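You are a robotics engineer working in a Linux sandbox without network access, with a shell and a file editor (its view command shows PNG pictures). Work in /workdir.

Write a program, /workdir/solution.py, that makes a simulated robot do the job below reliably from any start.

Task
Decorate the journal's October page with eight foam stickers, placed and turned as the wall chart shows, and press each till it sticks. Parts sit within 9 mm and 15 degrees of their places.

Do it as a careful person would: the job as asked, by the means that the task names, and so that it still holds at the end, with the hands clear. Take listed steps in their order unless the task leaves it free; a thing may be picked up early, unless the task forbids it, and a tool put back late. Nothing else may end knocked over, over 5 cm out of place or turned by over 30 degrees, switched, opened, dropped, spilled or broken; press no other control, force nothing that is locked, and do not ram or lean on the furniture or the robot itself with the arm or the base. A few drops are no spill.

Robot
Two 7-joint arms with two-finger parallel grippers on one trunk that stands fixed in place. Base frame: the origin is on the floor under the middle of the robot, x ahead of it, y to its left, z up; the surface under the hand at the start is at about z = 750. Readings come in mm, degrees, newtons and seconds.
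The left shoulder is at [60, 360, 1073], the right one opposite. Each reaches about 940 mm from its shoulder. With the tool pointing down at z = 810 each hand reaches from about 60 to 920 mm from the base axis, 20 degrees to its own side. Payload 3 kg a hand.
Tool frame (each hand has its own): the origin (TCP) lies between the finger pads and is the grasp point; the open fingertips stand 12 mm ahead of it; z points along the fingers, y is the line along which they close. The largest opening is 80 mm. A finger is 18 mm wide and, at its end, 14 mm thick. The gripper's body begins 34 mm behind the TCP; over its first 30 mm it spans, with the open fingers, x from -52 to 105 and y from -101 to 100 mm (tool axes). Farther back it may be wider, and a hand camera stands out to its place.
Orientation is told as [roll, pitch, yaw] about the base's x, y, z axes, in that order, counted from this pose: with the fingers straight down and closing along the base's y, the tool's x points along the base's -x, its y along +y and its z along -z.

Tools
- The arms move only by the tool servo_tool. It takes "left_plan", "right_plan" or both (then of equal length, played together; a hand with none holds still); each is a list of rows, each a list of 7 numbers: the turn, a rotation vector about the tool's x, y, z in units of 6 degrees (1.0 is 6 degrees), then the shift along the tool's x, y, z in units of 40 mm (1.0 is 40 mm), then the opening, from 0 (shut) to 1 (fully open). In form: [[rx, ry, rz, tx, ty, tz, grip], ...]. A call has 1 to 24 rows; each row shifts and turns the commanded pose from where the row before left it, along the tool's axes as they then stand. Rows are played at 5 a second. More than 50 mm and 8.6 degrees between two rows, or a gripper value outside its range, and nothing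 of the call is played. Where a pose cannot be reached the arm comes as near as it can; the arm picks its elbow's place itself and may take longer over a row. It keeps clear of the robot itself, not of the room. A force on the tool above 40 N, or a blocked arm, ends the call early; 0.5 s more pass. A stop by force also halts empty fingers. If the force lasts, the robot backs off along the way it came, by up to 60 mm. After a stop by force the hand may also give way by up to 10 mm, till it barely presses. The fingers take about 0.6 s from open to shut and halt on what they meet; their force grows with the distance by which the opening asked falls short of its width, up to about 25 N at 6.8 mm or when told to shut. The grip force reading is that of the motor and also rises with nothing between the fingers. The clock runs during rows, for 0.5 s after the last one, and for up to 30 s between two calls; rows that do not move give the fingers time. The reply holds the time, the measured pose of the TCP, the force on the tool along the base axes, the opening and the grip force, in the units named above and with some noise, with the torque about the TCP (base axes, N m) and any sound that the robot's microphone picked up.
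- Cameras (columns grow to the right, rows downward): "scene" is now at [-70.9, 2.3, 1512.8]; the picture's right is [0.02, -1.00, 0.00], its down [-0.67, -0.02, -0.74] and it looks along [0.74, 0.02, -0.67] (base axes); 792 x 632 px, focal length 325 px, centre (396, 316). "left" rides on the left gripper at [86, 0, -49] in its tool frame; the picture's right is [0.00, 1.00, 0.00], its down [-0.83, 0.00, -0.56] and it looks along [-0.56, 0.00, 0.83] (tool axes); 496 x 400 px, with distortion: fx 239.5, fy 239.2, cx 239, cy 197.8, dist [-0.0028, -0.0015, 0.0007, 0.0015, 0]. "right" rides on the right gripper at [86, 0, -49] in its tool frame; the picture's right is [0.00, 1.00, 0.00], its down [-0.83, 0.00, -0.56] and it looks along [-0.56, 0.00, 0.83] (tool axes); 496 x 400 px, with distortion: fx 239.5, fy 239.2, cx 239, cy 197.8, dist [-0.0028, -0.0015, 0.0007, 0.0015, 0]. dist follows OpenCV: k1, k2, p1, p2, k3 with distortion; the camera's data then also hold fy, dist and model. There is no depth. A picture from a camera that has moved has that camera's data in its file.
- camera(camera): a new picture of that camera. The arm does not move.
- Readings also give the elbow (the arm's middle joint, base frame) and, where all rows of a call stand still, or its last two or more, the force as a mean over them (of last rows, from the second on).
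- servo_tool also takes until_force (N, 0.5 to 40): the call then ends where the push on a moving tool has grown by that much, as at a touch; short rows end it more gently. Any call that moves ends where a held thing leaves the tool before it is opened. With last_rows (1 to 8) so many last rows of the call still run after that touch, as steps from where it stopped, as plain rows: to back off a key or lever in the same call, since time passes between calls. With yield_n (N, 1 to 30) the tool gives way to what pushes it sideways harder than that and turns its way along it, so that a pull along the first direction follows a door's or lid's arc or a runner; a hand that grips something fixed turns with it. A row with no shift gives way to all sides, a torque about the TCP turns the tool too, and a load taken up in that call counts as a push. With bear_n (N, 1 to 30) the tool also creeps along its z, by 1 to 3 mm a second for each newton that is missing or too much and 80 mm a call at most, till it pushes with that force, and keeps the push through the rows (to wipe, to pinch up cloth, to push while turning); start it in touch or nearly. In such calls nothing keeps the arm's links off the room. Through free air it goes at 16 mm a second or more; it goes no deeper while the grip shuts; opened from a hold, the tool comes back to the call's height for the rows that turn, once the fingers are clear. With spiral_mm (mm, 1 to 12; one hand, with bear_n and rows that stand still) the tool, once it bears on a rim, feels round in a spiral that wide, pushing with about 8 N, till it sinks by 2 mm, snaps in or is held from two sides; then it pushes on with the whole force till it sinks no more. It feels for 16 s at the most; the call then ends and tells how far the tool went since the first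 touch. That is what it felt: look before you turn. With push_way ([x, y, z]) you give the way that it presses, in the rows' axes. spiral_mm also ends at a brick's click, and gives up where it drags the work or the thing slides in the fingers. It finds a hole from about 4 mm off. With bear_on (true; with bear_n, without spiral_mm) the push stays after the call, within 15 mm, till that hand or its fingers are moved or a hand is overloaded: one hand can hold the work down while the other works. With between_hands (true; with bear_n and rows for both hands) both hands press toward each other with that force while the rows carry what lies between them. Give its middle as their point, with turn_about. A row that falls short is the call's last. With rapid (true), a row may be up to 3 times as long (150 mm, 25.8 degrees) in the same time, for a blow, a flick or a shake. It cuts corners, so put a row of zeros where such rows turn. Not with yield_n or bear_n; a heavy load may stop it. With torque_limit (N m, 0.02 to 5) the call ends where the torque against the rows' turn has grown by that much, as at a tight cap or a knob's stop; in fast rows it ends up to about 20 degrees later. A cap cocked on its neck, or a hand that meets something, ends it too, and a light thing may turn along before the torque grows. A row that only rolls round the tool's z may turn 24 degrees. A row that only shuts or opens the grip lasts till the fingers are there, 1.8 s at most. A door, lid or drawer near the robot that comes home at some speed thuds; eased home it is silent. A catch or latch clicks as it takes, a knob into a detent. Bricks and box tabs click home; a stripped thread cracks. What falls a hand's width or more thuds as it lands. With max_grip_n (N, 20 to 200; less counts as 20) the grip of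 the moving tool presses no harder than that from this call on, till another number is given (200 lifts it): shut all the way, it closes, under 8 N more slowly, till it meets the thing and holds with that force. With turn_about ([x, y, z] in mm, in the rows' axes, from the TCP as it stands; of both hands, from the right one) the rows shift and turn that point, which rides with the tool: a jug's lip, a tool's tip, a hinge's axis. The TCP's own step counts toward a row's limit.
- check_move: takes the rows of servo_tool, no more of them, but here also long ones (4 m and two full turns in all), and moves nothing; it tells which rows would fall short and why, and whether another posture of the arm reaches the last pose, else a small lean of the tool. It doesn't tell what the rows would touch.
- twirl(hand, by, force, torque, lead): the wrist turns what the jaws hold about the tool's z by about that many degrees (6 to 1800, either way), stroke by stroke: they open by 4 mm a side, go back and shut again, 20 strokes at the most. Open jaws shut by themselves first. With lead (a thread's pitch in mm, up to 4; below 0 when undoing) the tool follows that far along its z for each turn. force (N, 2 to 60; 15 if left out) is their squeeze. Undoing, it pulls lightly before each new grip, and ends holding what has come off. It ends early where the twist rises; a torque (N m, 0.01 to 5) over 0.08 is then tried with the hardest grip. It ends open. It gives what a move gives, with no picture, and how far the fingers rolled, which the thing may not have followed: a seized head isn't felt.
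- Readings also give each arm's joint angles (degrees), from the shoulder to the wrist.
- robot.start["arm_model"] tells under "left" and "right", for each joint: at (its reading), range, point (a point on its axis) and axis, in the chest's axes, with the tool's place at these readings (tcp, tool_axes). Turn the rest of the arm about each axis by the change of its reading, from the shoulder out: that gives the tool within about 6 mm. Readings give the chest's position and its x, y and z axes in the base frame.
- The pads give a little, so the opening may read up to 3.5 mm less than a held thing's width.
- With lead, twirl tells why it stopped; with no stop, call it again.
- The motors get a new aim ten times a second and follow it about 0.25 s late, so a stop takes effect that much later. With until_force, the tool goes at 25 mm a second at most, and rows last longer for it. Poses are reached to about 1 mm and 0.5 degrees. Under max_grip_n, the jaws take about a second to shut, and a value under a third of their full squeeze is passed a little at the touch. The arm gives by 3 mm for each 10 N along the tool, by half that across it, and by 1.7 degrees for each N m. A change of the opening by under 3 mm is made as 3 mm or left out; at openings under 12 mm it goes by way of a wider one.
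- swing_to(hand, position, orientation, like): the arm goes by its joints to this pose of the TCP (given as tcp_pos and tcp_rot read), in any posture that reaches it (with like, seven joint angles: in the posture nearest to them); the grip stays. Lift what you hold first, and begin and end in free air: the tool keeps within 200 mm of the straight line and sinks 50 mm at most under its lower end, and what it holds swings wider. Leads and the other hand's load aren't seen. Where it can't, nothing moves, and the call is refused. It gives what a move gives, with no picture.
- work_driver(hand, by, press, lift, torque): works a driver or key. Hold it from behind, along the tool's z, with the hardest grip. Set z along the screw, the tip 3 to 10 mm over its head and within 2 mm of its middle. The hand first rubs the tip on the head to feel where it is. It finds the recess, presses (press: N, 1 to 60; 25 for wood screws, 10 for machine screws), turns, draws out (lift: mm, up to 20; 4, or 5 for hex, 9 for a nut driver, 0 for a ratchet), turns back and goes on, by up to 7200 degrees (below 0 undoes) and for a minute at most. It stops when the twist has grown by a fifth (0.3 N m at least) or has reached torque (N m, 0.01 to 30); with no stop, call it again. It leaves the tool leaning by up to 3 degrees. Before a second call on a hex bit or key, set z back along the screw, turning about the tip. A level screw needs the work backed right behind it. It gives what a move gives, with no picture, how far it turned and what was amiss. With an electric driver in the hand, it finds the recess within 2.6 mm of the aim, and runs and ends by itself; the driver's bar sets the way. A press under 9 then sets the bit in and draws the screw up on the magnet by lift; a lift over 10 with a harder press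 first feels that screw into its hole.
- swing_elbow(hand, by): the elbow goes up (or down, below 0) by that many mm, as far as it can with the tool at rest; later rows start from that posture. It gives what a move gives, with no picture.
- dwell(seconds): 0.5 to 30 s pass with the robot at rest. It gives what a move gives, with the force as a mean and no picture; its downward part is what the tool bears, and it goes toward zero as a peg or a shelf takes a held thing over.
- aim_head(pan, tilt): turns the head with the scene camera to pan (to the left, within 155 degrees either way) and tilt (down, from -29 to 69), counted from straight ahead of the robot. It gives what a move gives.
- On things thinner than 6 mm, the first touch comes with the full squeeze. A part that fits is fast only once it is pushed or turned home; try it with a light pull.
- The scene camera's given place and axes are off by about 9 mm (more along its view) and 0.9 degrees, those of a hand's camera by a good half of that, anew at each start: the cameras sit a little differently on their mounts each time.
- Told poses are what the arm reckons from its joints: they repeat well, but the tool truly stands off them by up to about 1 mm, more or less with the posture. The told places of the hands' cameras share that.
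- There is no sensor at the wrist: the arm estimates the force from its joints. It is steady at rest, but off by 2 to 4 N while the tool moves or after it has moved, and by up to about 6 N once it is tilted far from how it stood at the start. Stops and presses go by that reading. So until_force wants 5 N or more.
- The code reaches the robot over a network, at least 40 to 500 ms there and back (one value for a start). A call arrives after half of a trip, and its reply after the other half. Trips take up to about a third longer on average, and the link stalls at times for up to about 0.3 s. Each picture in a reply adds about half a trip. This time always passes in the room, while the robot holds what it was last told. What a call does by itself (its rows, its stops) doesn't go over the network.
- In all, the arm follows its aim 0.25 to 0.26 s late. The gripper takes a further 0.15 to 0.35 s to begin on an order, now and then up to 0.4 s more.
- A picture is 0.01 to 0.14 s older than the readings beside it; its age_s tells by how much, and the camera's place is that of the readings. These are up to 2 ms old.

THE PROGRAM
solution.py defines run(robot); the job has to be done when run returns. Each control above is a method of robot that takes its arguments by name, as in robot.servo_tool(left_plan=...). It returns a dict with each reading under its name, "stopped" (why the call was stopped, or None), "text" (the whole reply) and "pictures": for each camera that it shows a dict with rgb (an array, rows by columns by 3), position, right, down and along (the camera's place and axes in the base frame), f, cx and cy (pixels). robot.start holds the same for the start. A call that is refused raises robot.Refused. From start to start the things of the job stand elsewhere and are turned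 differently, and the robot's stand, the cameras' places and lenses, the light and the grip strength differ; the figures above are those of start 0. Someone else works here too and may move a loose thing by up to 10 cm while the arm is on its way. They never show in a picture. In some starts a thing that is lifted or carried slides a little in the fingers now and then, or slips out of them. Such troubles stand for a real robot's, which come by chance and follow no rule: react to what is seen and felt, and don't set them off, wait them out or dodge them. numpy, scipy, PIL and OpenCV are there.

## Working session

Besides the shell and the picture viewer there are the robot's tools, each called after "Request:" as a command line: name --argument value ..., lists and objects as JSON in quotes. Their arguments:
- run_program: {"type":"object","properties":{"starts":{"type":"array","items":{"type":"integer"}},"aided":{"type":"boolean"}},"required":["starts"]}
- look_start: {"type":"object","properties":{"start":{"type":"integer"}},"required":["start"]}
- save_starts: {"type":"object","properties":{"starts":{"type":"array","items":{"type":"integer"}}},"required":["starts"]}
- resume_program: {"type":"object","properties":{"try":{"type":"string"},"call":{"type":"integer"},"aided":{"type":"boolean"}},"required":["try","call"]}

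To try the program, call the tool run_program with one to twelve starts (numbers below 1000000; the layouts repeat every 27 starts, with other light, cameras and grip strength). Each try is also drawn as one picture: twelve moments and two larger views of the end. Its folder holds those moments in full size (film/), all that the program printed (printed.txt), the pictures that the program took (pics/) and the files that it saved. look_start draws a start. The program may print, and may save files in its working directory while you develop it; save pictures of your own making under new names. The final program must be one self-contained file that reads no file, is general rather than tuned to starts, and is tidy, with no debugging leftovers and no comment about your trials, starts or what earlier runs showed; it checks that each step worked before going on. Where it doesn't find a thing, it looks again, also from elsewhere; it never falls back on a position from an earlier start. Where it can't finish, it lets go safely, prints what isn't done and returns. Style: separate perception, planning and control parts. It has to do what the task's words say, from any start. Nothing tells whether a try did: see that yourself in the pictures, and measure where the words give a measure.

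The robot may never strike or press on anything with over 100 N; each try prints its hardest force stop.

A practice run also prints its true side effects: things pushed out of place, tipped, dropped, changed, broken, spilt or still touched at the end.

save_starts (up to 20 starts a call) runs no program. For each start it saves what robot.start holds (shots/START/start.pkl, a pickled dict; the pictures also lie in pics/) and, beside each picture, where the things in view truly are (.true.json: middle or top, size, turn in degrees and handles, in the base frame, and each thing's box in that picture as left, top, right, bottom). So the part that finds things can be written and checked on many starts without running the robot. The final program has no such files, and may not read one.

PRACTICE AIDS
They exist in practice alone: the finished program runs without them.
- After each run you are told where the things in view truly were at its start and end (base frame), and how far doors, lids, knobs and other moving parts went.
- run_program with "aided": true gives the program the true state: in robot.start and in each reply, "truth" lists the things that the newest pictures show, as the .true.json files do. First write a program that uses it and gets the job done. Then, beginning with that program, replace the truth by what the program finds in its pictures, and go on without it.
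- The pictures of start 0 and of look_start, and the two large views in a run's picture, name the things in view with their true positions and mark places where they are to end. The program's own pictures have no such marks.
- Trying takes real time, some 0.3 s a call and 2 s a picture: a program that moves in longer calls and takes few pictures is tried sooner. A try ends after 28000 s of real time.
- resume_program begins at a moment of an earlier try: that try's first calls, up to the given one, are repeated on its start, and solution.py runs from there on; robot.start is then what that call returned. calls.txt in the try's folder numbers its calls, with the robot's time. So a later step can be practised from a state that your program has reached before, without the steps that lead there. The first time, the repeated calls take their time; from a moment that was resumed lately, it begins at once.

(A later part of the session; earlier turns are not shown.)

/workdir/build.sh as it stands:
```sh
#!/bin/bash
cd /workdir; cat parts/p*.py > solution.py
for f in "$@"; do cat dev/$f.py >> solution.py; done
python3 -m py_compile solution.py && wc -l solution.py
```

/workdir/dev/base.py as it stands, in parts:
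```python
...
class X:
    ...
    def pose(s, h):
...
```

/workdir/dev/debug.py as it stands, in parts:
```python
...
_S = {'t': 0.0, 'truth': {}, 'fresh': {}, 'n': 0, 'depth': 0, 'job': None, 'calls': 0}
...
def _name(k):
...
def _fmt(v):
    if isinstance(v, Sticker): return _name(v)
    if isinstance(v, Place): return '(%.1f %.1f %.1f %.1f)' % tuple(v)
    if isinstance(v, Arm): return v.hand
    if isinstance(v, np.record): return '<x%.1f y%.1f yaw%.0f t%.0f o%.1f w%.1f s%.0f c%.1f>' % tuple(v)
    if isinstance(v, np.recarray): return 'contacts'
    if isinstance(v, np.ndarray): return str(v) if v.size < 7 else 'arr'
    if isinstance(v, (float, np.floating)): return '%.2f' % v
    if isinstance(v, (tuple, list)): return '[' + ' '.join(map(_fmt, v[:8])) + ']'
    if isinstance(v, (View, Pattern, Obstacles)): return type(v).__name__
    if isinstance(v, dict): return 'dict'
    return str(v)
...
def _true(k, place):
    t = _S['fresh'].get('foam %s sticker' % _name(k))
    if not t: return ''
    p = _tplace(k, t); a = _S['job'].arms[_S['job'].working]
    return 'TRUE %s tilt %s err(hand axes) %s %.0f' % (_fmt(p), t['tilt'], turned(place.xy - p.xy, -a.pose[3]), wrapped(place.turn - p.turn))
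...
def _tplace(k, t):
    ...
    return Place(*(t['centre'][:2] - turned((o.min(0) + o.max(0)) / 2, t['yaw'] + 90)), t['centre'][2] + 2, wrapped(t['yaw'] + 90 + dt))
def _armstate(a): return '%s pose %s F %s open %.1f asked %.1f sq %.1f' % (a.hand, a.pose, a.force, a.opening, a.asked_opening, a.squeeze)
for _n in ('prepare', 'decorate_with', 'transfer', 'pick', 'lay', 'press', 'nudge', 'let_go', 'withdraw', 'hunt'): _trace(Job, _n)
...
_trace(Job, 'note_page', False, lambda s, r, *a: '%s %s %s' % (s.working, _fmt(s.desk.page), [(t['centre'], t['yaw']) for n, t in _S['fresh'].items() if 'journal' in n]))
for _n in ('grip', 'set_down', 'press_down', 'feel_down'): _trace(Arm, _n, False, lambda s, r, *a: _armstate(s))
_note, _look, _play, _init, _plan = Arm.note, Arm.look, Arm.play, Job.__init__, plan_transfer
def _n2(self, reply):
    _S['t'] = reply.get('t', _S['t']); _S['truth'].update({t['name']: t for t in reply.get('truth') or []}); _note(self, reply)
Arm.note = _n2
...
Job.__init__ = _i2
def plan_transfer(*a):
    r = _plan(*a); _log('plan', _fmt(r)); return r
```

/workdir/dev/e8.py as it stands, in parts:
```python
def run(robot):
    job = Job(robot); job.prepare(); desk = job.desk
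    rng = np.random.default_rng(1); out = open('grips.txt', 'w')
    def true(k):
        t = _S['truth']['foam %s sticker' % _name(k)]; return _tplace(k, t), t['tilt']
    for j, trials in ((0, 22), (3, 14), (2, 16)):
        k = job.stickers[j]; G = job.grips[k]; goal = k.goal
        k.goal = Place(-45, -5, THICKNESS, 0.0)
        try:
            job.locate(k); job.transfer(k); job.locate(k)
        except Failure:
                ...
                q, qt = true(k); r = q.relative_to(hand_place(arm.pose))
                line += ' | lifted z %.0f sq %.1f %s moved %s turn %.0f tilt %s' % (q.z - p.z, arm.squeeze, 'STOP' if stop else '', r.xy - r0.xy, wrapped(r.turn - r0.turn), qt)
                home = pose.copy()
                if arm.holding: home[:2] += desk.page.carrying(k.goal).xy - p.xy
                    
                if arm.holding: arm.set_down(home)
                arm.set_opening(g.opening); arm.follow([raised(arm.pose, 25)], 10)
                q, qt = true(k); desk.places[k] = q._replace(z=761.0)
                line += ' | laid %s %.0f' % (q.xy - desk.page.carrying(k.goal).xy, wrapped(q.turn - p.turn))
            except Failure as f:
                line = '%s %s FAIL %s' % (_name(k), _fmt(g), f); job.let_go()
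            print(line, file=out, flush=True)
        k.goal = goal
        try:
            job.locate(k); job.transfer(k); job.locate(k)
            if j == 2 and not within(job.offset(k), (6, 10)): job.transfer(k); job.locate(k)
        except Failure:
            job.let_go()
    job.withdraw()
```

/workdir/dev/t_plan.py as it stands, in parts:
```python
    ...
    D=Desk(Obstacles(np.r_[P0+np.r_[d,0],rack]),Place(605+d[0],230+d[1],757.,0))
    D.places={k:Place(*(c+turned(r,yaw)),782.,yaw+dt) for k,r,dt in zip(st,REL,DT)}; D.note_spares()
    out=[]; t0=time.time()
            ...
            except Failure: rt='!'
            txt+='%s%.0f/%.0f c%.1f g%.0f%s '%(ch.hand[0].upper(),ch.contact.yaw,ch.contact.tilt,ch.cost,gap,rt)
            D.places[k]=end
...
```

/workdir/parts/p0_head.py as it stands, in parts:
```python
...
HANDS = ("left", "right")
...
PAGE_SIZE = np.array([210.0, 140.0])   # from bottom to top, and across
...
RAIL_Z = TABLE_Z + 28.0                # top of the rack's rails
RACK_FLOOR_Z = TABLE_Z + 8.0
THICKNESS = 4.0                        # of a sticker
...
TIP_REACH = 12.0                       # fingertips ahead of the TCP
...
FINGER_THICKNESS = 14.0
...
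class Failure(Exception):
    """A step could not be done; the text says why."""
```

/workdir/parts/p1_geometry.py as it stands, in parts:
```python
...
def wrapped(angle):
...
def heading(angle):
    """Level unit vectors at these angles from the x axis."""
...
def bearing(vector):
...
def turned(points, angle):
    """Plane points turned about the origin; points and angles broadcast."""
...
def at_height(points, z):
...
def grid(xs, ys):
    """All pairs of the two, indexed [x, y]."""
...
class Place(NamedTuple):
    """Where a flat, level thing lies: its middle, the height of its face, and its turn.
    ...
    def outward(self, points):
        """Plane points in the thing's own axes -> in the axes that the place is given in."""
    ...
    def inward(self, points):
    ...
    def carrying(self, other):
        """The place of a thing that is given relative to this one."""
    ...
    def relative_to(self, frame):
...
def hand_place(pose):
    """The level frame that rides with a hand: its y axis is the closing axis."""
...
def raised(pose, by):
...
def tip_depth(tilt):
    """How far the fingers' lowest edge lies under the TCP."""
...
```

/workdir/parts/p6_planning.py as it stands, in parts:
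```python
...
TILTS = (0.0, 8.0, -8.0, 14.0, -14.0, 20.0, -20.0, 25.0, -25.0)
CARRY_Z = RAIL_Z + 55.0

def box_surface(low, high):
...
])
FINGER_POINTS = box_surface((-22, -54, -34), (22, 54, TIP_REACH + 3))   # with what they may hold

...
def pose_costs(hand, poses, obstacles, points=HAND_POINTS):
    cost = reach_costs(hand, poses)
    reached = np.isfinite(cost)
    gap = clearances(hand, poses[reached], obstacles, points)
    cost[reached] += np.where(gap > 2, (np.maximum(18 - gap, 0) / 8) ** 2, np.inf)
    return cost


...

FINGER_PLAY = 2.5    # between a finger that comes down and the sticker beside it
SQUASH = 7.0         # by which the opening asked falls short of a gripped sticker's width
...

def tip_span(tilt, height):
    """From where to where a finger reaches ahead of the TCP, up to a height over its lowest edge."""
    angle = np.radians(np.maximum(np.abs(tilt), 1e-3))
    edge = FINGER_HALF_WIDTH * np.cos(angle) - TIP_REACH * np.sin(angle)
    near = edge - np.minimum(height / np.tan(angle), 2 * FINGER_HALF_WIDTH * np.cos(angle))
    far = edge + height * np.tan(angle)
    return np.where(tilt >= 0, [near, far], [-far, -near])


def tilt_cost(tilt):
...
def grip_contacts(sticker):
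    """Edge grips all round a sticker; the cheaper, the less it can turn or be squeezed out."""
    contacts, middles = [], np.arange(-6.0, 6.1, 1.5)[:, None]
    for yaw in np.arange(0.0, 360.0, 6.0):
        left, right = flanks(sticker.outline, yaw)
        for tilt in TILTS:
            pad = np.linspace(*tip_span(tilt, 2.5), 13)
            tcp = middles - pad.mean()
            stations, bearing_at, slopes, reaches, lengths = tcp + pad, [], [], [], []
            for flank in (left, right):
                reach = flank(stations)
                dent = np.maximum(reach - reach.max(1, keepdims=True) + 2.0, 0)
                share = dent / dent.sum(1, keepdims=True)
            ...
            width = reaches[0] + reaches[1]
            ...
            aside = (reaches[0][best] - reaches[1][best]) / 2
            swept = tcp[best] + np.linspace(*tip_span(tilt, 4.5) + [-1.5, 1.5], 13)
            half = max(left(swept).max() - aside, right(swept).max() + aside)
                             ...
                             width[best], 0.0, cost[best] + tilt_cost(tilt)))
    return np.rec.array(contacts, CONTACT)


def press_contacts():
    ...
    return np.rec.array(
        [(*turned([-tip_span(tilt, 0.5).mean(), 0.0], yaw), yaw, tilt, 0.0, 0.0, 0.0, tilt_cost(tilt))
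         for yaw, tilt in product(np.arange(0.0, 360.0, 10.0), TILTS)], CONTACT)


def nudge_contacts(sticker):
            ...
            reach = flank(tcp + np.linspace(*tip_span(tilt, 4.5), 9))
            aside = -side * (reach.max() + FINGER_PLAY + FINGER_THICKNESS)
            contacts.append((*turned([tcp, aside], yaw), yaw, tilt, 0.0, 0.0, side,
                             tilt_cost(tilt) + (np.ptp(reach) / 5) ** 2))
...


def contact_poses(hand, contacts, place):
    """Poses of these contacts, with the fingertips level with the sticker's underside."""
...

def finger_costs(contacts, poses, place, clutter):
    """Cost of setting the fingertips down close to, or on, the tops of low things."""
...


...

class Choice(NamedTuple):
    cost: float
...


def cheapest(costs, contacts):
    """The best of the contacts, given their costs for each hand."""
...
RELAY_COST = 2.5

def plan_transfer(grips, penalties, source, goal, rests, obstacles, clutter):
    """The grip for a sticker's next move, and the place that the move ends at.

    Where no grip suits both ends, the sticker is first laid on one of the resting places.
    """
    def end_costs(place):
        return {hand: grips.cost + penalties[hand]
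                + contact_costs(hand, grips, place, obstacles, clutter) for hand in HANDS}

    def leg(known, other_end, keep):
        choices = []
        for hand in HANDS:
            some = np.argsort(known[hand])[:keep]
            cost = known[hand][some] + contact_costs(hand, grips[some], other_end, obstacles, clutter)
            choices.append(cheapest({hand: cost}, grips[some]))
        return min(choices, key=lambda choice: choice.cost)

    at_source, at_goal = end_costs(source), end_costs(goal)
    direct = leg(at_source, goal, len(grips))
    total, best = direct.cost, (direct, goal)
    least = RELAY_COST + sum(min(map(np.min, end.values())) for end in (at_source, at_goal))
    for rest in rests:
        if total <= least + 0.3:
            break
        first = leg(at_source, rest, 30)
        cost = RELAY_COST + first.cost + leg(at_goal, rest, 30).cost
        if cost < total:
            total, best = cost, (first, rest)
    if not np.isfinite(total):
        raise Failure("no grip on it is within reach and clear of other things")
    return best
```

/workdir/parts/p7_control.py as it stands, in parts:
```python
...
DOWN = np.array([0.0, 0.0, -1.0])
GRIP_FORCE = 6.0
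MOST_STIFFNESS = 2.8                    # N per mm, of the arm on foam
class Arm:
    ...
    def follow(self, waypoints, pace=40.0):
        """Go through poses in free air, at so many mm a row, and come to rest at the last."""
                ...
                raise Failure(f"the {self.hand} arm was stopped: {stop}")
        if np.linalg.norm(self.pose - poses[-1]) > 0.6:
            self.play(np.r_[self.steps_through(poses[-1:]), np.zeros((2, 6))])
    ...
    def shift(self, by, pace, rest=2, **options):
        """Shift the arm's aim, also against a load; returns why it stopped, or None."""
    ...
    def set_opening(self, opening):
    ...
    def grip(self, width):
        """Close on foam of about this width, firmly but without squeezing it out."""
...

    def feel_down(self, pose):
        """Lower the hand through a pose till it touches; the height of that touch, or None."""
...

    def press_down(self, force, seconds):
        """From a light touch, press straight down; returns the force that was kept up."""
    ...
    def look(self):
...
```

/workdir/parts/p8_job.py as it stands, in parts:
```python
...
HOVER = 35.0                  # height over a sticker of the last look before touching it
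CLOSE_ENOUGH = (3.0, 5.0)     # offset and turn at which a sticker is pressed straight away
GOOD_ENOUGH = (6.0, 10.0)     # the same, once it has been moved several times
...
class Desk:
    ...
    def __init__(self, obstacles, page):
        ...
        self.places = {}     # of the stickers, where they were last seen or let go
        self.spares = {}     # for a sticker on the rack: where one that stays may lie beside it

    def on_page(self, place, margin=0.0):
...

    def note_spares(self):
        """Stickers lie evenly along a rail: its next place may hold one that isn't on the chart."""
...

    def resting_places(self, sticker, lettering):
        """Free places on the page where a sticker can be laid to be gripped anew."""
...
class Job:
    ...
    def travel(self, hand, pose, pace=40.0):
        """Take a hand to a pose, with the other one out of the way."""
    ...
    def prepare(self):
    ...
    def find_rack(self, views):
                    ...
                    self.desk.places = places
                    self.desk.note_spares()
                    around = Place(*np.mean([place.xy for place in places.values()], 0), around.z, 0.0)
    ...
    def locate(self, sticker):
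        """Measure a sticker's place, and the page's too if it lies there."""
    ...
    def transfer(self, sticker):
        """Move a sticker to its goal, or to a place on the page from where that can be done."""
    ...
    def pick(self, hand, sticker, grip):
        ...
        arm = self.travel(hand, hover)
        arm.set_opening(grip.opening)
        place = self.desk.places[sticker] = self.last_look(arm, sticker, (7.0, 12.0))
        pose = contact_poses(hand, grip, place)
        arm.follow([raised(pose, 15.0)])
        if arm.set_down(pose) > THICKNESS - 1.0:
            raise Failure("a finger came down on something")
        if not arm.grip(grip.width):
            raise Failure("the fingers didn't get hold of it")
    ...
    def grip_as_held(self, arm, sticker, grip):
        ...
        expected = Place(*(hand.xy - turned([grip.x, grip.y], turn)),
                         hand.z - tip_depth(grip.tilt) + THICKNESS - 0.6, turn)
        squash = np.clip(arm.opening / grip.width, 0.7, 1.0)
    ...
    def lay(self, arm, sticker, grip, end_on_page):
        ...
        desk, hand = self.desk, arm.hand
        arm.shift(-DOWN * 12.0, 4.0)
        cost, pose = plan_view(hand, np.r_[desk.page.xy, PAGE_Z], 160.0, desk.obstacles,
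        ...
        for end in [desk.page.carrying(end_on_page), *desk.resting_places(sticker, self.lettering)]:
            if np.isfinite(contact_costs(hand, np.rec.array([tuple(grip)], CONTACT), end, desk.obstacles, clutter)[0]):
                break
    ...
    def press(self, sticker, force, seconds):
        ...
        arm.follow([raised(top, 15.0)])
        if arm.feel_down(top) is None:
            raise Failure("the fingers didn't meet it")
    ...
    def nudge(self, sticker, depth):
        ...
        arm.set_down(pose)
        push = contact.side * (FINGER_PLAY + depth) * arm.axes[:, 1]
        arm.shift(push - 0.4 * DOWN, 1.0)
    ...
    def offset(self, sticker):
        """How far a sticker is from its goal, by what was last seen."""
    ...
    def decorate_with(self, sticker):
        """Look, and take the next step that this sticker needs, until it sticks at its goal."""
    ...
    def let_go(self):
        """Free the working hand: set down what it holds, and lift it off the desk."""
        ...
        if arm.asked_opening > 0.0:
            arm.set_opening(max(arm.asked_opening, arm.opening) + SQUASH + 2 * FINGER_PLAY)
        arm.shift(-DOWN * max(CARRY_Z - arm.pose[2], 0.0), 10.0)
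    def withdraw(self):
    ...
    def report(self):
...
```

View /workdir/view/m.png

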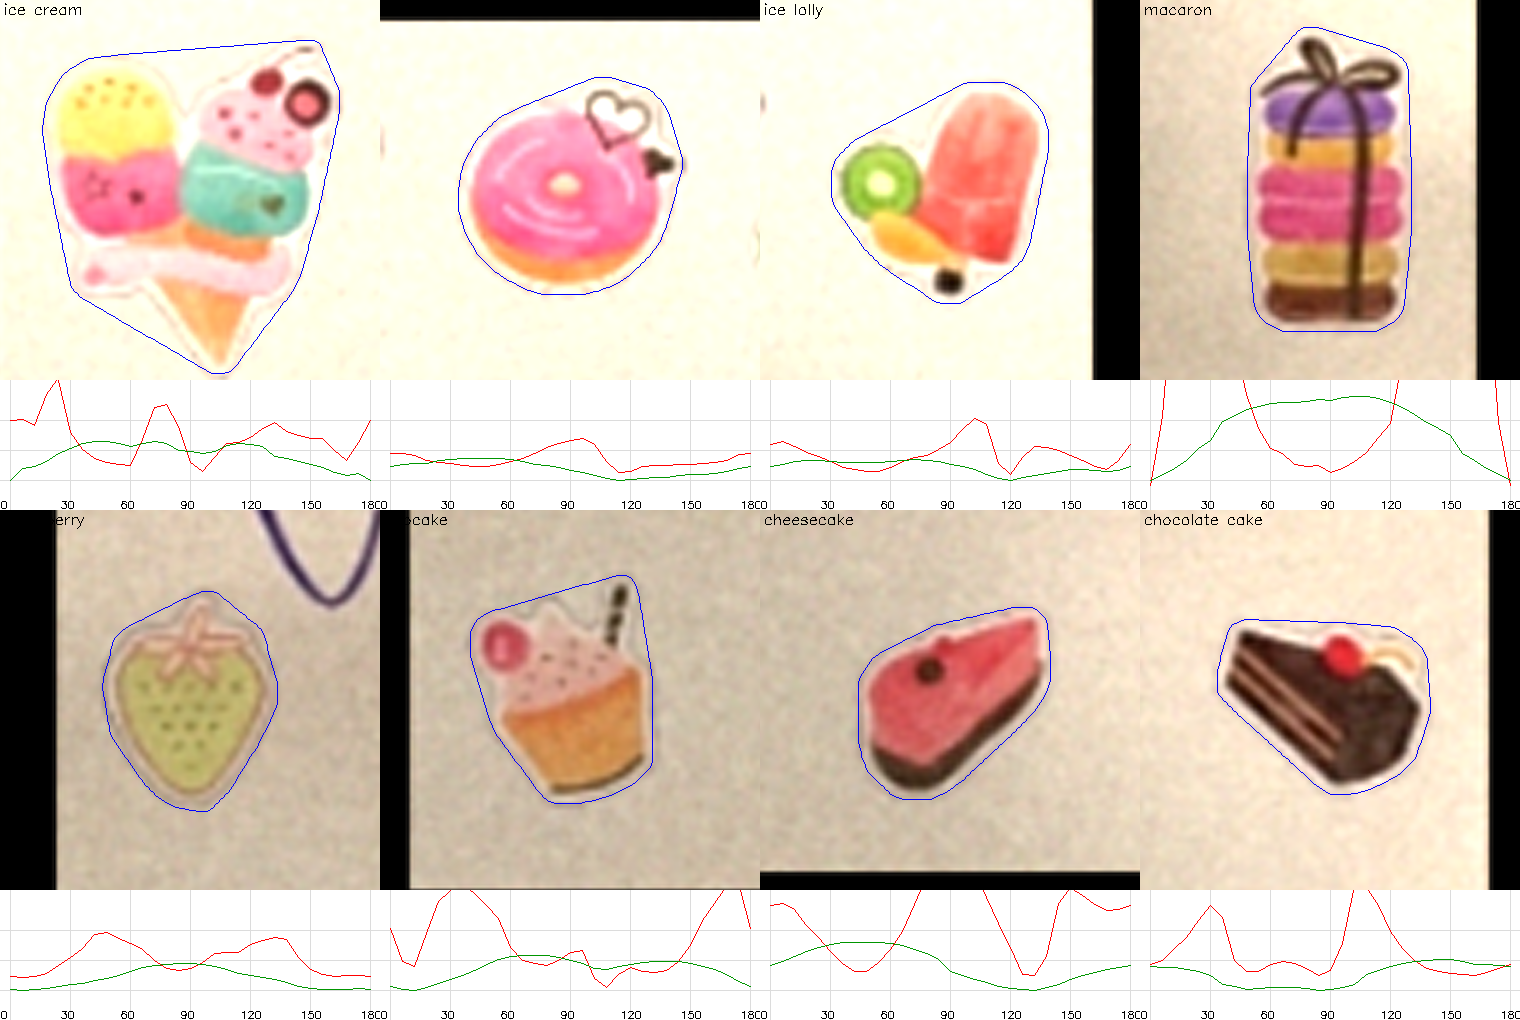

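```bash
cd /workdir; python3 - <<'E'
f='parts/p6_planning.py'; s=open(f).read()
def between(s,a,b,new):
    i=s.index(a); j=s.index(b,i); return s[:i]+new+s[j:]
s=s.replace("CARRY_Z = RAIL_Z + 55.0","CARRY_Z = RAIL_Z + 34.0")
s=s.replace("FINGER_POINTS = box_surface((-22, -54, -34), (22, 54, TIP_REACH + 3))   # with what they may hold",
 "# The fingers with what they may hold; without their tips, which may pass closer over things.\nFINGER_POINTS = box_surface((-22, -54, -34), (22, 54, -4))")
s=between(s,"FINGER_PLAY = 2.5","def tip_span",'''PICK_PLAY = 4.5      # between a finger that comes down and the sticker beside it
RELEASE_PLAY = 1.5   # the same when the finger leaves
NUDGE_PLAY = 3.5
SQUASH = 7.0         # by which the opening asked falls short of a gripped sticker's width
DEPTHS = (0.0, 2.5, 5.0)

# A contact: the TCP's place and the hand's yaw in the sticker's axes, the hand's tilt, how deep
# the fingers go under the sticker, the span that they must clear, the sticker's width between
# the pads, and the side that a finger pushes to.
CONTACT = np.dtype([(name, float) for name in
                    ("x", "y", "yaw", "tilt", "depth", "span", "width", "side", "cost")])


''')
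s=s.replace('''        for tilt in TILTS:
            pad = np.linspace(*tip_span(tilt, 2.5), 13)''','''        for tilt, depth in product(TILTS, DEPTHS):
            pad = np.linspace(*tip_span(tilt, depth + 2.5), 13)''')
s=between(s,"            swept = tcp[best]","    return np.rec.array(contacts, CONTACT)",'''            swept = tcp[best] + np.linspace(*tip_span(tilt, depth + 4.5) + [-1.5, 1.5], 13)
            span = 2 * max(left(swept).max() - aside, right(swept).max() + aside)
            contacts.append((*turned([tcp[best, 0], aside], yaw), yaw, tilt, depth, span,
                             width[best], 0.0, cost[best] + tilt_cost(tilt) - 0.25 * depth))
''')
s=s.replace("yaw, tilt, 0.0, 0.0, 0.0, tilt_cost(tilt))","yaw, tilt, 0, 0, 0, 0, tilt_cost(tilt))")
s=s.replace("reach.max() + FINGER_PLAY + FINGER_THICKNESS","reach.max() + NUDGE_PLAY + FINGER_THICKNESS")
s=s.replace("yaw, tilt, 0.0, 0.0, side,","yaw, tilt, 0, 0, 0, side,")
s=between(s,"def finger_costs","class Choice",'''def finger_costs(contacts, poses, clutter, play):
    """Cost of bringing the fingertips close to low things, given as points on their tops."""
    tips = poses[:, 2:3] - tip_depth(poses[:, 4:])
    near = np.linalg.norm(clutter[:, :2] - poses[:, :2].mean(0), axis=1) < 70
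    clutter = clutter[near & (clutter[:, 2] > tips.min() + 1.0)]
    ahead, left = np.moveaxis(turned(clutter[:, :2] - poses[:, None, :2], -poses[:, 3:4]), -1, 0)
    over_tips = clutter[:, 2] - tips
    back, front = tip_span(poses[:, 4:], np.maximum(over_tips, 0.0) + 0.5)
    inner = (contacts.width[:, None] - SQUASH) / 2
    outer = contacts.span[:, None] / 2 + play + FINGER_THICKNESS
    gaps = np.max([back - ahead, ahead - front, inner - np.abs(left), np.abs(left) - outer], 0)
    gap = np.where(over_tips > 1.0, gaps, np.inf).min(1, initial=10.0)
    return np.where(gap > 0.5, (np.maximum(5.0 - gap, 0) / 2) ** 2, 40.0 - 5.0 * gap)


def contact_costs(hand, contacts, place, obstacles, clutter, play=0.0, depth=0.0):
    """Cost of each contact with a sticker at a place, the fingers going so deep under it."""
    poses = contact_poses(hand, contacts, place)
    poses[:, 2] -= depth
    cost = pose_costs(hand, poses, obstacles)
    cost[(depth > 0) & (place.z < RAIL_Z) & np.isfinite(cost)] = np.inf
    fits = np.isfinite(cost)
    if fits.any():
        cost[fits] += finger_costs(contacts[fits], poses[fits], clutter, play)
    return cost


''')
s=between(s,"def plan_transfer","    if not np.isfinite(total)",'''def plan_transfer(grips, penalties, source, goal, rests, obstacles, clutter):
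    """The grip for a sticker's next move, and the place that the move ends at.

    Where no grip suits both ends, the sticker is first laid on one of the resting places.
    """
    def picking(hand, some, place):
        return contact_costs(hand, some, place, obstacles, clutter, PICK_PLAY, some.depth)

    def laying(hand, some, place):
        return contact_costs(hand, some, place, obstacles, clutter, RELEASE_PLAY)

    def leg(known, other_costs, other_place, keep):
        choices = []
        for hand in HANDS:
            best = np.argsort(known[hand])[:keep]
            cost = known[hand][best] + other_costs(hand, grips[best], other_place)
            choices.append(cheapest({hand: cost}, grips[best]))
        return min(choices, key=lambda choice: choice.cost)

    at_source = {hand: grips.cost + penalties[hand] + picking(hand, grips, source)
                 for hand in HANDS}
    at_goal = {hand: np.where(grips.depth == 0, grips.cost + laying(hand, grips, goal), np.inf)
               for hand in HANDS}
    direct = leg(at_source, laying, goal, len(grips))
    total, best = direct.cost, (direct, goal)
    least = RELAY_COST + sum(min(map(np.min, end.values())) for end in (at_source, at_goal))
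    for rest in rests:
        if total <= least + 0.3:
            break
        first = leg(at_source, laying, rest, 40)
        cost = RELAY_COST + first.cost + leg(at_goal, picking, rest, 30).cost
        if cost < total:
            total, best = cost, (first, rest)
''')
s=s.replace("np.where(gap > 2, (np.maximum(18 - gap, 0) / 8) ** 2, np.inf)","np.where(gap > 2, (np.maximum(18 - gap, 0) / 8) ** 3, np.inf)")
open(f,'w').write(s)

f='parts/p7_control.py'; s=open(f).read()
s=s.replace("GRIP_FORCE = 6.0","GRIP_FORCE = 4.0")
s=s.replace("if np.linalg.norm(self.pose - poses[-1]) > 0.6:","if np.linalg.norm(self.pose - poses[-1]) > 1.2:")
s=between(s,"    def feel_down","    def press_down",'''    def feel_down(self, pose, beyond):
        """Lower the hand to a pose and so far beyond it, till it touches; returns if it did."""
        self.follow([raised(pose, 4.0 if beyond else 11.0)], pace=12.0)
        for _ in range(2):
            way = DOWN * (self.pose[2] - pose[2] + beyond)
            if not self.shift(way, 1.0, rest=0, until_force=6.0):
                return False
            if self.pose[2] < pose[2] + 1.5:
                break
        return True

    def set_down(self, pose):
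        """Bring the fingertips onto the surface that a pose has them on, or else to the pose."""
        if not self.feel_down(pose, 4.5):
            self.shift(-DOWN * 4.0, 2.0)

''')
open(f,'w').write(s)

f='parts/p8_job.py'; s=open(f).read()
s=s.replace('''        self.spares = {}     # for a sticker on the rack: where one that stays may lie beside it
''','''        self.rack = np.zeros((0, 3))    # points on its rails and on what may stay on them
''')
s=between(s,"    def note_spares","    def resting_places",'''    def note_rack(self, places):
        """Trace the rack from the stickers, which lie balanced and evenly spaced on its rails."""
        middles = np.array([place.xy for place in places.values()])
        steps = (middles[:, None] - middles).reshape(-1, 2)
        steps = steps[np.abs(np.linalg.norm(steps, axis=1) - 60.0) < 15.0]
        turn = bearing(heading(4 * bearing(steps)).sum(0)) / 4
        rack = Place(*middles.mean(0), RAIL_Z, turn)
        outlines = [rack.inward(place.outward(sticker.outline)) for sticker, place in places.items()]
        middles = np.array([(outline.min(0) + outline.max(0)) / 2 for outline in outlines])
        rails, slots = (np.unique([row[np.abs(row - one) < 20].mean() for one in row])
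                        for row in middles.T)
        bars = grid(np.add.outer(rails, np.linspace(-1, 1, 5) * RAIL_WIDTH / 2).ravel(),
                    np.arange(slots[0] - 30.0, slots[-1] + 31.0, 3.0))
        points = [at_height(rack.outward(bars.reshape(-1, 2)), RAIL_Z)]
        for slot in grid(rails, slots).reshape(-1, 2):
            if np.linalg.norm(middles - slot, axis=1).min() > 20:
                ring = slot + 15.0 * heading(np.arange(0.0, 360.0, 10.0))
                points.append(at_height(rack.outward(ring), RAIL_Z + THICKNESS))
        self.rack = np.concatenate(points)

    def clutter(self, around):
        """Points on the tops of the low things that the fingers must keep off near a sticker."""
        facing_page = grid(np.arange(-105.0, 106.0, 3.0), PAGE_SIZE[1] / 2 + np.arange(1.0, 40.0, 4.0))
        points = [self.rack, at_height(self.page.outward(facing_page.reshape(-1, 2)), self.page.z + 8.0)]
        for sticker, place in self.places.items():
            if sticker is not around:
                rings = np.r_[sticker.outline[::3], 0.5 * sticker.outline[::12]]
                points.append(at_height(place.outward(rings), place.z))
        return np.concatenate(points)

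''')
s=s.replace("self.desk.note_spares()","self.desk.note_rack(places)")
s=s.replace("arm.set_opening(grip.opening)\n        place =","arm.set_opening(grip.span + 2 * PICK_PLAY)\n        place =")
s=between(s,"        arm.follow([raised(pose, 15.0)])\n        if arm.set_down(pose) > THICKNESS","        if not arm.grip",'''        if grip.depth:
            arm.feel_down(raised(pose, -grip.depth), 0.0)
        else:
            arm.follow([raised(pose, 12.0)])
            arm.set_down(pose)
        if arm.pose[2] > pose[2] + THICKNESS - 1.5:
            raise Failure("a finger came down on something")
''')
s=s.replace("hand.z - tip_depth(grip.tilt) + THICKNESS - 0.6, turn)","hand.z - tip_depth(grip.tilt) + THICKNESS + grip.depth, turn)")
s=s.replace("np.rec.array([tuple(grip)], CONTACT), end, desk.obstacles, clutter)","np.rec.array([tuple(grip)], CONTACT), end, desk.obstacles, clutter, RELEASE_PLAY)")
s=s.replace("        arm.set_opening(grip.opening)\n        desk.places","        arm.set_opening(grip.span + 2 * RELEASE_PLAY)\n        desk.places")
s=s.replace("arm.shift(-DOWN * 12.0, 4.0)","arm.shift(-DOWN * (12.0 + grip.depth), 4.0)")
s=s.replace("if arm.feel_down(top) is None:","if not arm.feel_down(top, 6.0):")
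s=s.replace("(FINGER_PLAY + depth)","(NUDGE_PLAY + depth)").replace("SQUASH + 2 * FINGER_PLAY","SQUASH + 2 * RELEASE_PLAY")
s=s.replace("CLOSE_ENOUGH = (3.0, 5.0)","CLOSE_ENOUGH = (4.0, 6.0)")
open(f,'w').write(s)
f='parts/p0_head.py'; s=open(f).read()
s=s.replace("RACK_FLOOR_Z =","RAIL_WIDTH = 12.0\nRACK_FLOOR_Z =")
open(f,'w').write(s)
f='dev/debug.py'; s=open(f).read()
s=s.replace("'<x%.1f y%.1f yaw%.0f t%.0f o%.1f w%.1f s%.0f c%.1f>'","'<x%.1f y%.1f yaw%.0f t%.0f d%.1f o%.1f w%.1f s%.0f c%.1f>'")
s=s.replace("for _n in ('grip', 'set_down', 'press_down', 'feel_down')","for _n in ('grip', 'press_down', 'feel_down')")
s=s.replace("sq %.1f' % (a.hand, a.pose, a.force, a.opening, a.asked_opening, a.squeeze)","sq %.1f elbow %s' % (a.hand, a.pose, a.force, a.opening, a.asked_opening, a.squeeze, np.int32(a.elbow))")
s=s.replace("; _note(self, reply)","; _note(self, reply); self.elbow = reply[self.hand + '_elbow']")
open(f,'w').write(s)
f='dev/t_plan.py'; s=open(f).read()
s=s.replace("D.note_spares()","D.note_rack(D.places)").replace("D.places={k:Place(*(c+turned(r,yaw)),782.,yaw+dt)","D.places={k:Place(*(c+turned(r-(turned(k.outline,dt).min(0)+turned(k.outline,dt).max(0))/2,yaw)),782.,yaw+dt)")
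s=s.replace("'%s%.0f/%.0f c%.1f g%.0f%s '%(ch.hand[0].upper(),ch.contact.yaw,ch.contact.tilt,","'%s%.0f/%.0f/%.0f c%.1f g%.0f%s '%(ch.hand[0].upper(),ch.contact.yaw,ch.contact.tilt,ch.contact.depth,")
open(f,'w').write(s)
E
python3 dev/t_plan.py 0 5 2 14 18
```

```text
grips 1.9s
0 [0. 0.] [781. -86.] -9.0 3s ice c:R228/20/0 c2.2 g25 L276/0/0 c0.3 g40 |donut:L258/0/5 c1.1 g10^ |ice l:R72/-8/5 c0.1 g33 L294/-25/0 c4.4 g10 |macar:R186/25/0 c3.9 g15 |straw:L270/-8/5 c-0.0 g24 |cupca:R66/-8/0 c1.3 g14 |chees:R132/0/0 c0.5 g32 |choco:R84/0/0 c0.5 g27 
5 [   0. -100.] [ 750. -172.] 0.0 3s ice c:R96/-8/5 c-0.8 g27 L276/0/0 c0.3 g40 |donut:L54/8/0 c2.4 g12 |ice l:R66/0/5 c-0.6 g32 L294/-25/0 c4.4 g10 |macar:R0/-8/0 c0.2 g14 |straw:R90/0/5 c-0.5 g33 |cupca:R66/0/0 c1.0 g20 |chees:R132/0/0 c0.5 g32 |choco:R84/0/0 c0.5 g27 
2 [   0. -100.] [ 764. -175.] -1.0 3s ice c:R60/-8/0 c2.7 g21 |donut:R84/0/5 c-0.0 g28 L294/0/0 c0.2 g17 |ice l:R66/0/5 c-0.6 g32 L294/-25/0 c4.4 g10 |macar:R0/-8/0 c0.4 g14 |straw:R90/0/5 c-0.5 g33 |cupca:R66/0/0 c1.0 g23 |chees:R132/0/0 c0.5 g32 |choco:R84/0/0 c0.5 g27 
14 [  0. 100.] [783.  13.] 1.0 2s ice c:L150/25/5 c48.0 g14^ L276/0/0 c0.3 g32 |donut:L234/0/0 c0.6 g15^ |ice l:L246/-8/5 c-0.4 g29^ L294/-25/0 c4.4 g10 |macar:L186/20/0 c4.8 g12^ |straw:L270/0/5 c-0.5 g33 |cupca:L246/0/0 c1.0 g29^ |chees:L306/-8/0 c1.1 g31 |choco:R54/-8/0 c0.9 g16 
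18 [0. 0.] [797. -87.] 4.0 2s ice c:R198/25/0 c5.9 g23 L276/0/0 c0.3 g40 |donut:L234/0/0 c0.8 g17^ |ice l:R66/-14/5 c0.8 g28 L294/-25/0 c4.4 g10 |macar:R192/25/0 c5.5 g15 |straw:L270/-14/5 c0.9 g26 |cupca:R66/-8/0 c1.2 g17 |chees:R132/8/0 c0.6 g29 |choco:R84/0/0 c0.5 g27 
```

```bash
cd /workdir; cat > dev/e9.py <<'E'

def run(robot):
    job = Job(robot); job.prepare(); desk = job.desk
    seed = int(abs(robot.start['left_tcp_pos'][0] * 10 + robot.start['right_tcp_pos'][1] * 130))
    rng = np.random.default_rng(seed); out = open('grips.txt', 'w'); rec = []
    def true(k):
        t = _S['truth']['foam %s sticker' % _name(k)]; return _tplace(k, t), t['tilt']
    for j in [0, 2, 1, 5, 4, 6, 7, 3]:
        k = job.stickers[j]; G = job.grips[k]; goal = k.goal
        k.goal = Place(-25, -3, THICKNESS, 0.0)
        try:
            for _ in range(4):
                job.locate(k)
                if job.offset(k)[0] < 12: break
                try: job.transfer(k)
                except Failure: job.let_go()
        except Failure:
            job.let_go(); continue
        base = np.array([c - tilt_cost(t) for c, t in zip(G.cost, G.tilt)])
        arm = job.travel('left', np.array([*desk.page.xy, 850, -30, 0.])); arm.look(); arm.rest(0.4)
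        for n in range(14 if j == 0 else 7):
            p, _ = true(k); p = p._replace(z=761.0); desk.places[k] = p
            if not desk.on_page(p, -5): break
            tilt = rng.choice([0, 0, 8, -8, 14, 20, -20, 25, -25])
            ok = (G.tilt == tilt) & (base < 2.0) & (G.depth == 0)
            ok &= contact_costs('left', G, p, desk.obstacles, desk.clutter(k), PICK_PLAY) < 3
            if not ok.any(): continue
            cand = np.nonzero(ok)[0]; turn = np.abs(contact_poses('left', G[cand], p)[:, 3] - arm.pose[3])
            i = rng.choice(cand[turn < max(110, turn.min() + 1)]); g = G[i]; pose = contact_poses('left', g, p)
            try:
                job.travel('left', raised(pose, 15)); arm.set_opening(g.span + 2 * PICK_PLAY); arm.set_down(pose); dz = arm.pose[2] - pose[2]
                hand = hand_place(arm.pose).relative_to(true(k)[0])
                arm.grip(g.width)
                q, qt = true(k); r = q.relative_to(hand_place(arm.pose)); r0 = p.relative_to(hand_place(arm.pose))
                line = '%s y%.0f t%.0f w%.1f base %.1f dz %.1f | open %.1f sq %.1f moved %s turn %.0f tilt %s' % (_name(k), g.yaw, g.tilt, g.width, base[i], dz, arm.opening, arm.squeeze, r.xy - r0.xy, wrapped(r.turn - r0.turn), qt)
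                first = arm.holding
                stop = arm.shift(-DOWN * 12, 4.0)
                stop = stop or arm.shift(np.array([-50., 20, 0]), 15) or arm.shift(np.array([50., -20, 0]), 15)
                q, qt = true(k); r = q.relative_to(hand_place(arm.pose))
                line += ' | z %.0f sq %.1f %s moved %s turn %.0f tilt %s' % (q.z - p.z, arm.squeeze, 'STOP' if stop else '', r.xy - r0.xy, wrapped(r.turn - r0.turn), qt)
                rec.append((j, tuple(g), base[i], tuple(hand), first, arm.holding))
                line = ('OK   ' if arm.holding else 'LOST ' if first else 'MISS ') + line
                home = pose.copy()
                if arm.holding:
                    home[:2] += desk.page.carrying(k.goal).xy - p.xy; arm.set_down(home)
                arm.set_opening(g.span + 2 * RELEASE_PLAY); arm.follow([raised(arm.pose, 15)], 10)
                q, qt = true(k); desk.places[k] = q._replace(z=761.0)
                line += ' | laid %s %.0f' % (q.xy - desk.page.carrying(k.goal).xy, wrapped(q.turn - p.turn))
            except Failure as f:
                line = '%s %s FAIL %s' % (_name(k), _fmt(g), f); job.let_go()
            print(line, file=out, flush=True); pickle.dump(rec, open('grips.pkl', 'wb'))
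        k.goal = goal
        job.decorate_with(k)
    job.withdraw(); job.report()
E
./build.sh debug e9
```

```text
1711 solution.py
```

Request:
run_program --starts '[5,44]' --aided true

```text
start 5: the program crashed; ended at 1926 s after 928 calls; force stops 8, the hardest at 85 N; side effects: foam cupcake is still touched; picture: runs/014_start5/film.png
truly, at the start (base frame, mm): foam ice cream sticker middle [818.0, -172.0, 780.0], turned -90.0 degrees; foam donut sticker middle [690.0, -116.0, 780.0], turned -90.0 degrees; foam ice lolly sticker middle [750.0, -116.0, 780.0], turned -90.0 degrees; foam macaron sticker middle [818.0, -116.0, 780.0], turned -90.0 degrees; foam cupcake sticker middle [690.0, -228.0, 780.0], turned -90.0 degrees; foam cheesecake sticker middle [750.0, -172.0, 780.0], turned -90.0 degrees; foam chocolate cake sticker middle [750.0, -228.0, 780.0], turned -90.0 degrees; foam strawberry sticker middle [690.0, -172.0, 780.0], turned -90.0 degrees; magenta gel pen cap middle [658.0, 3.0, 885.0], turned 67.0 degrees; grey fineliner cap middle [704.0, 47.0, 879.0], turned 170.0 degrees; pink highlighter cap middle [675.0, 35.0, 866.0], turned 77.0 degrees; black fineliner cap middle [669.0, -21.0, 879.0], turned 64.0 degrees; mint highlighter cap middle [728.0, 25.0, 866.0], turned 119.0 degrees; blue fineliner cap middle [693.0, -32.0, 879.0], turned 82.0 degrees; thermal printer design dial middle [629.0, -352.0, 807.0], turned to -0.0 degrees (shut -45.0, open 45.0); pencil middle [560.0, -200.0, 754.0], turned -12.0 degrees
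truly, at the end (base frame, mm): foam ice cream sticker middle [684.0, 160.0, 759.0], turned -86.0 degrees; foam donut sticker middle [693.0, 111.0, 759.0], turned -100.0 degrees; foam ice lolly sticker middle [687.0, 64.0, 759.0], turned -105.0 degrees; foam macaron sticker middle [815.0, -116.0, 780.0], turned -90.0 degrees; foam cupcake sticker middle [602.0, 149.0, 843.0], turned -69.0 degrees; foam cheesecake sticker middle [746.0, -172.0, 780.0], turned -90.0 degrees; foam chocolate cake sticker middle [746.0, -228.0, 780.0], turned -90.0 degrees; foam strawberry sticker middle [687.0, -172.0, 780.0], turned -90.0 degrees; tracker page middle [612.0, 194.0, 761.0], turned to -1.8 degrees (shut 0.0, open 124.0); october page middle [613.0, 119.0, 757.0], turned to -0.0 degrees (shut 0.0, open 178.0); tracker page fold middle [612.0, 206.0, 764.0], turned to 0.7 degrees (shut 0.0, open 60.0); bullet journal middle [613.0, 119.0, 753.0], turned -89.0 degrees; tracker page fold middle [612.0, 231.0, 765.0], turned to -0.3 degrees (shut 0.0, open 60.0); striped planet sticker middle [527.0, 217.0, 766.0], turned -89.0 degrees; journal cover middle [611.0, 262.0, 753.0], turned to 0.0 degrees (shut 179.0, open 0.0); tracker page fold middle [611.0, 271.0, 762.0], turned to 1.8 degrees (shut 0.0, open 60.0)
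truly, parts that move: thermal printer design dial turns from -45 (shut) to 45 (open) degrees: -0 at the start, -0 to -0 on the way, -0 at the end; print key slides from 0 (shut) to 2 (open) mm: -0 at the start, -0 to -0 on the way, -0 at the end; thermal printer power switch slides from 0 (shut) to 10 (open) mm: 0 at the start, 0 to 0 on the way, 0 at the end; sticker pack end flap turns from 0 (shut) to 178 (open) degrees: -0 at the start, -0 to -0 on the way, -0 at the end; sticker sheet fold turns from 0 (shut) to 70 (open) degrees: -0 at the start, -0 to -0 on the way, -0 at the end; tracker page fold turns from 0 (shut) to 60 (open) degrees: -0.6 at the start, -0.6 to 0.7 on the way, 0.7 at the end; tracker page fold turns from 0 (shut) to 60 (open) degrees: -0.6 at the start, -0.7 to -0.6 on the way, -0.6 at the end; tracker page fold turns from 0 (shut) to 60 (open) degrees: 0 at the start, 0 to 0.1 on the way, 0.1 at the end
Traceback (most recent call last):
  File "solution.py", line 1672, in run
    try: job.transfer(k)
         ~~~~~~~~~~~~^^^
  File "solution.py", line 1609, in outer
    r = inner(self, *a, **k)
  File "solution.py", line 1390, in transfer
    self.lay(arm, sticker, choice.contact, end_on_page)
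    ~~~~~~~~^^^^^^^^^^^^^^^^^^^^^^^^^^^^^^^^^^^^^^^^^^^
  File "solution.py", line 1609, in outer
    r = inner(self, *a, **k)
  File "solution.py", line 1447, in lay
    self.note_page(arm.look())
    ~~~~~~~~~~~~~~^^^^^^^^^^^^
  File "solution.py", line 1614, in outer
    if after: _log(' ' + name, *([] if enter else map(_fmt, a)), '->', _fmt(r), after(self, r, *a))
                                                                                ~~~~~^^^^^^^^^^^^^
  File "solution.py", line 1635, in <lambda>
    _trace(Job, 'note_page', False, lambda s, r, *a: '%s %s %s' % (s.working, _fmt(s.desk.page), [(t['centre'], t['yaw']) for n, t in _S['fresh'].items() if 'journal' in n]))
                                                                                                                ~^^^^^^^
KeyError: 'yaw'

start 44: the program ran to its end; ended at 4805 s after 2447 calls; force stops 19, the hardest at 121 N; side effects: none; picture: runs/014_start44/film.png
truly, at the start (base frame, mm): foam ice cream sticker middle [824.0, -183.0, 780.0], turned -91.0 degrees; foam donut sticker middle [696.0, -125.0, 780.0], turned -91.0 degrees; foam ice lolly sticker middle [756.0, -126.0, 780.0], turned -91.0 degrees; foam macaron sticker middle [824.0, -127.0, 780.0], turned -91.0 degrees; foam cupcake sticker middle [695.0, -237.0, 780.0], turned -91.0 degrees; foam cheesecake sticker middle [756.0, -182.0, 780.0], turned -91.0 degrees; foam chocolate cake sticker middle [755.0, -238.0, 780.0], turned -91.0 degrees; foam strawberry sticker middle [696.0, -181.0, 780.0], turned -91.0 degrees; grey fineliner cap middle [704.0, 47.0, 879.0], turned 170.0 degrees; pink highlighter cap middle [675.0, 35.0, 866.0], turned 77.0 degrees; magenta gel pen cap middle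 [658.0, 3.0, 885.0], turned 67.0 degrees; mint highlighter cap middle [728.0, 25.0, 866.0], turned 119.0 degrees; black fineliner cap middle [669.0, -21.0, 879.0], turned 64.0 degrees; blue fineliner cap middle [693.0, -32.0, 879.0], turned 82.0 degrees; lilac highlighter cap middle [724.0, -15.0, 866.0], turned 78.0 degrees; grey fineliner middle [703.0, 38.0, 824.0], turned 170.0 degrees
truly, at the end (base frame, mm): foam ice cream sticker middle [720.0, 171.0, 759.0], turned -83.0 degrees; foam donut sticker middle [726.0, 123.0, 759.0], turned -90.0 degrees; foam ice lolly sticker middle [591.0, 92.0, 759.0], turned -113.0 degrees; foam macaron sticker middle [663.0, 78.0, 759.0], turned -96.0 degrees; foam cupcake sticker middle [568.0, 173.0, 759.0], turned -69.0 degrees; foam cheesecake sticker middle [567.0, 122.0, 759.0], turned -86.0 degrees; foam chocolate cake sticker middle [561.0, 86.0, 761.0], turned 171.0 degrees; foam strawberry sticker middle [613.0, 176.0, 759.0], turned -92.0 degrees; washi tape roll middle [535.0, 518.0, 757.0], turned -20.0 degrees; cupcake sticker middle [558.0, 448.0, 762.0], turned -94.0 degrees; gold tassel middle [503.0, 395.0, 751.0], turned -70.0 degrees; thermal printer power switch middle [625.0, -399.0, 805.0], slid to 0.0 (shut 0.0, open 10.0); macaron sticker middle [563.0, 379.0, 761.0], turned -91.0 degrees; sticker book cover middle [570.0, 395.0, 757.0], turned to -0.0 degrees (shut 0.0, open 175.0); donut sticker middle [606.0, 441.0, 759.0], turned -94.0 degrees; print key middle [627.0, -380.0, 802.0], slid to -0.0 (shut 0.0, open 2.0)
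truly, parts that move: thermal printer design dial turns from -45 (shut) to 45 (open) degrees: -0 at the start, -0 to -0 on the way, -0 at the end; print key slides from 0 (shut) to 2 (open) mm: -0 at the start, -0 to -0 on the way, -0 at the end; sticker sheet fold turns from 0 (shut) to 70 (open) degrees: 0 at the start, 0 to 0 on the way, 0 at the end; thermal printer power switch slides from 0 (shut) to 10 (open) mm: 0 at the start, 0 to 0 on the way, 0 at the end; sticker book cover turns from 0 (shut) to 175 (open) degrees: -0 at the start, -0 to -0 on the way, -0 at the end; tracker page fold turns from 0 (shut) to 60 (open) degrees: -0.6 at the start, -0.6 to 1.9 on the way, 0.8 at the end; tracker page fold turns from 0 (shut) to 60 (open) degrees: -0.6 at the start, -0.7 to -0.6 on the way, -0.7 at the end; tracker page fold turns from 0 (shut) to 60 (open) degrees: 0 at the start, 0 to 0.2 on the way, 0.2 at the end
Not done: the sticker for 28 mm from the page's left and 30 mm from its top: it wasn't pressed hard enough.
Not done: the sticker for 77 mm from the page's left and 24 mm from its top: it didn't stick.
Not done: the sticker for 120 mm from the page's left and 33 mm from its top: no grip on it is within reach and clear of other things.
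Not done: the sticker for 119 mm from the page's left and 99 mm from its top: it wasn't pressed hard enough.
Done: the sticker for 19 mm from the page's left and 135 mm from its top, off by 2.9 mm and 5 degrees.
Not done: the sticker for 23 mm from the page's left and 183 mm from its top: it wasn't where it had been seen.
Not done: the sticker for 68 mm from the page's left and 185 mm from its top: it wasn't pressed hard enough.
Not done: the sticker for 117 mm from the page's left and 180 mm from its top: the fingers didn't get hold of it.
```

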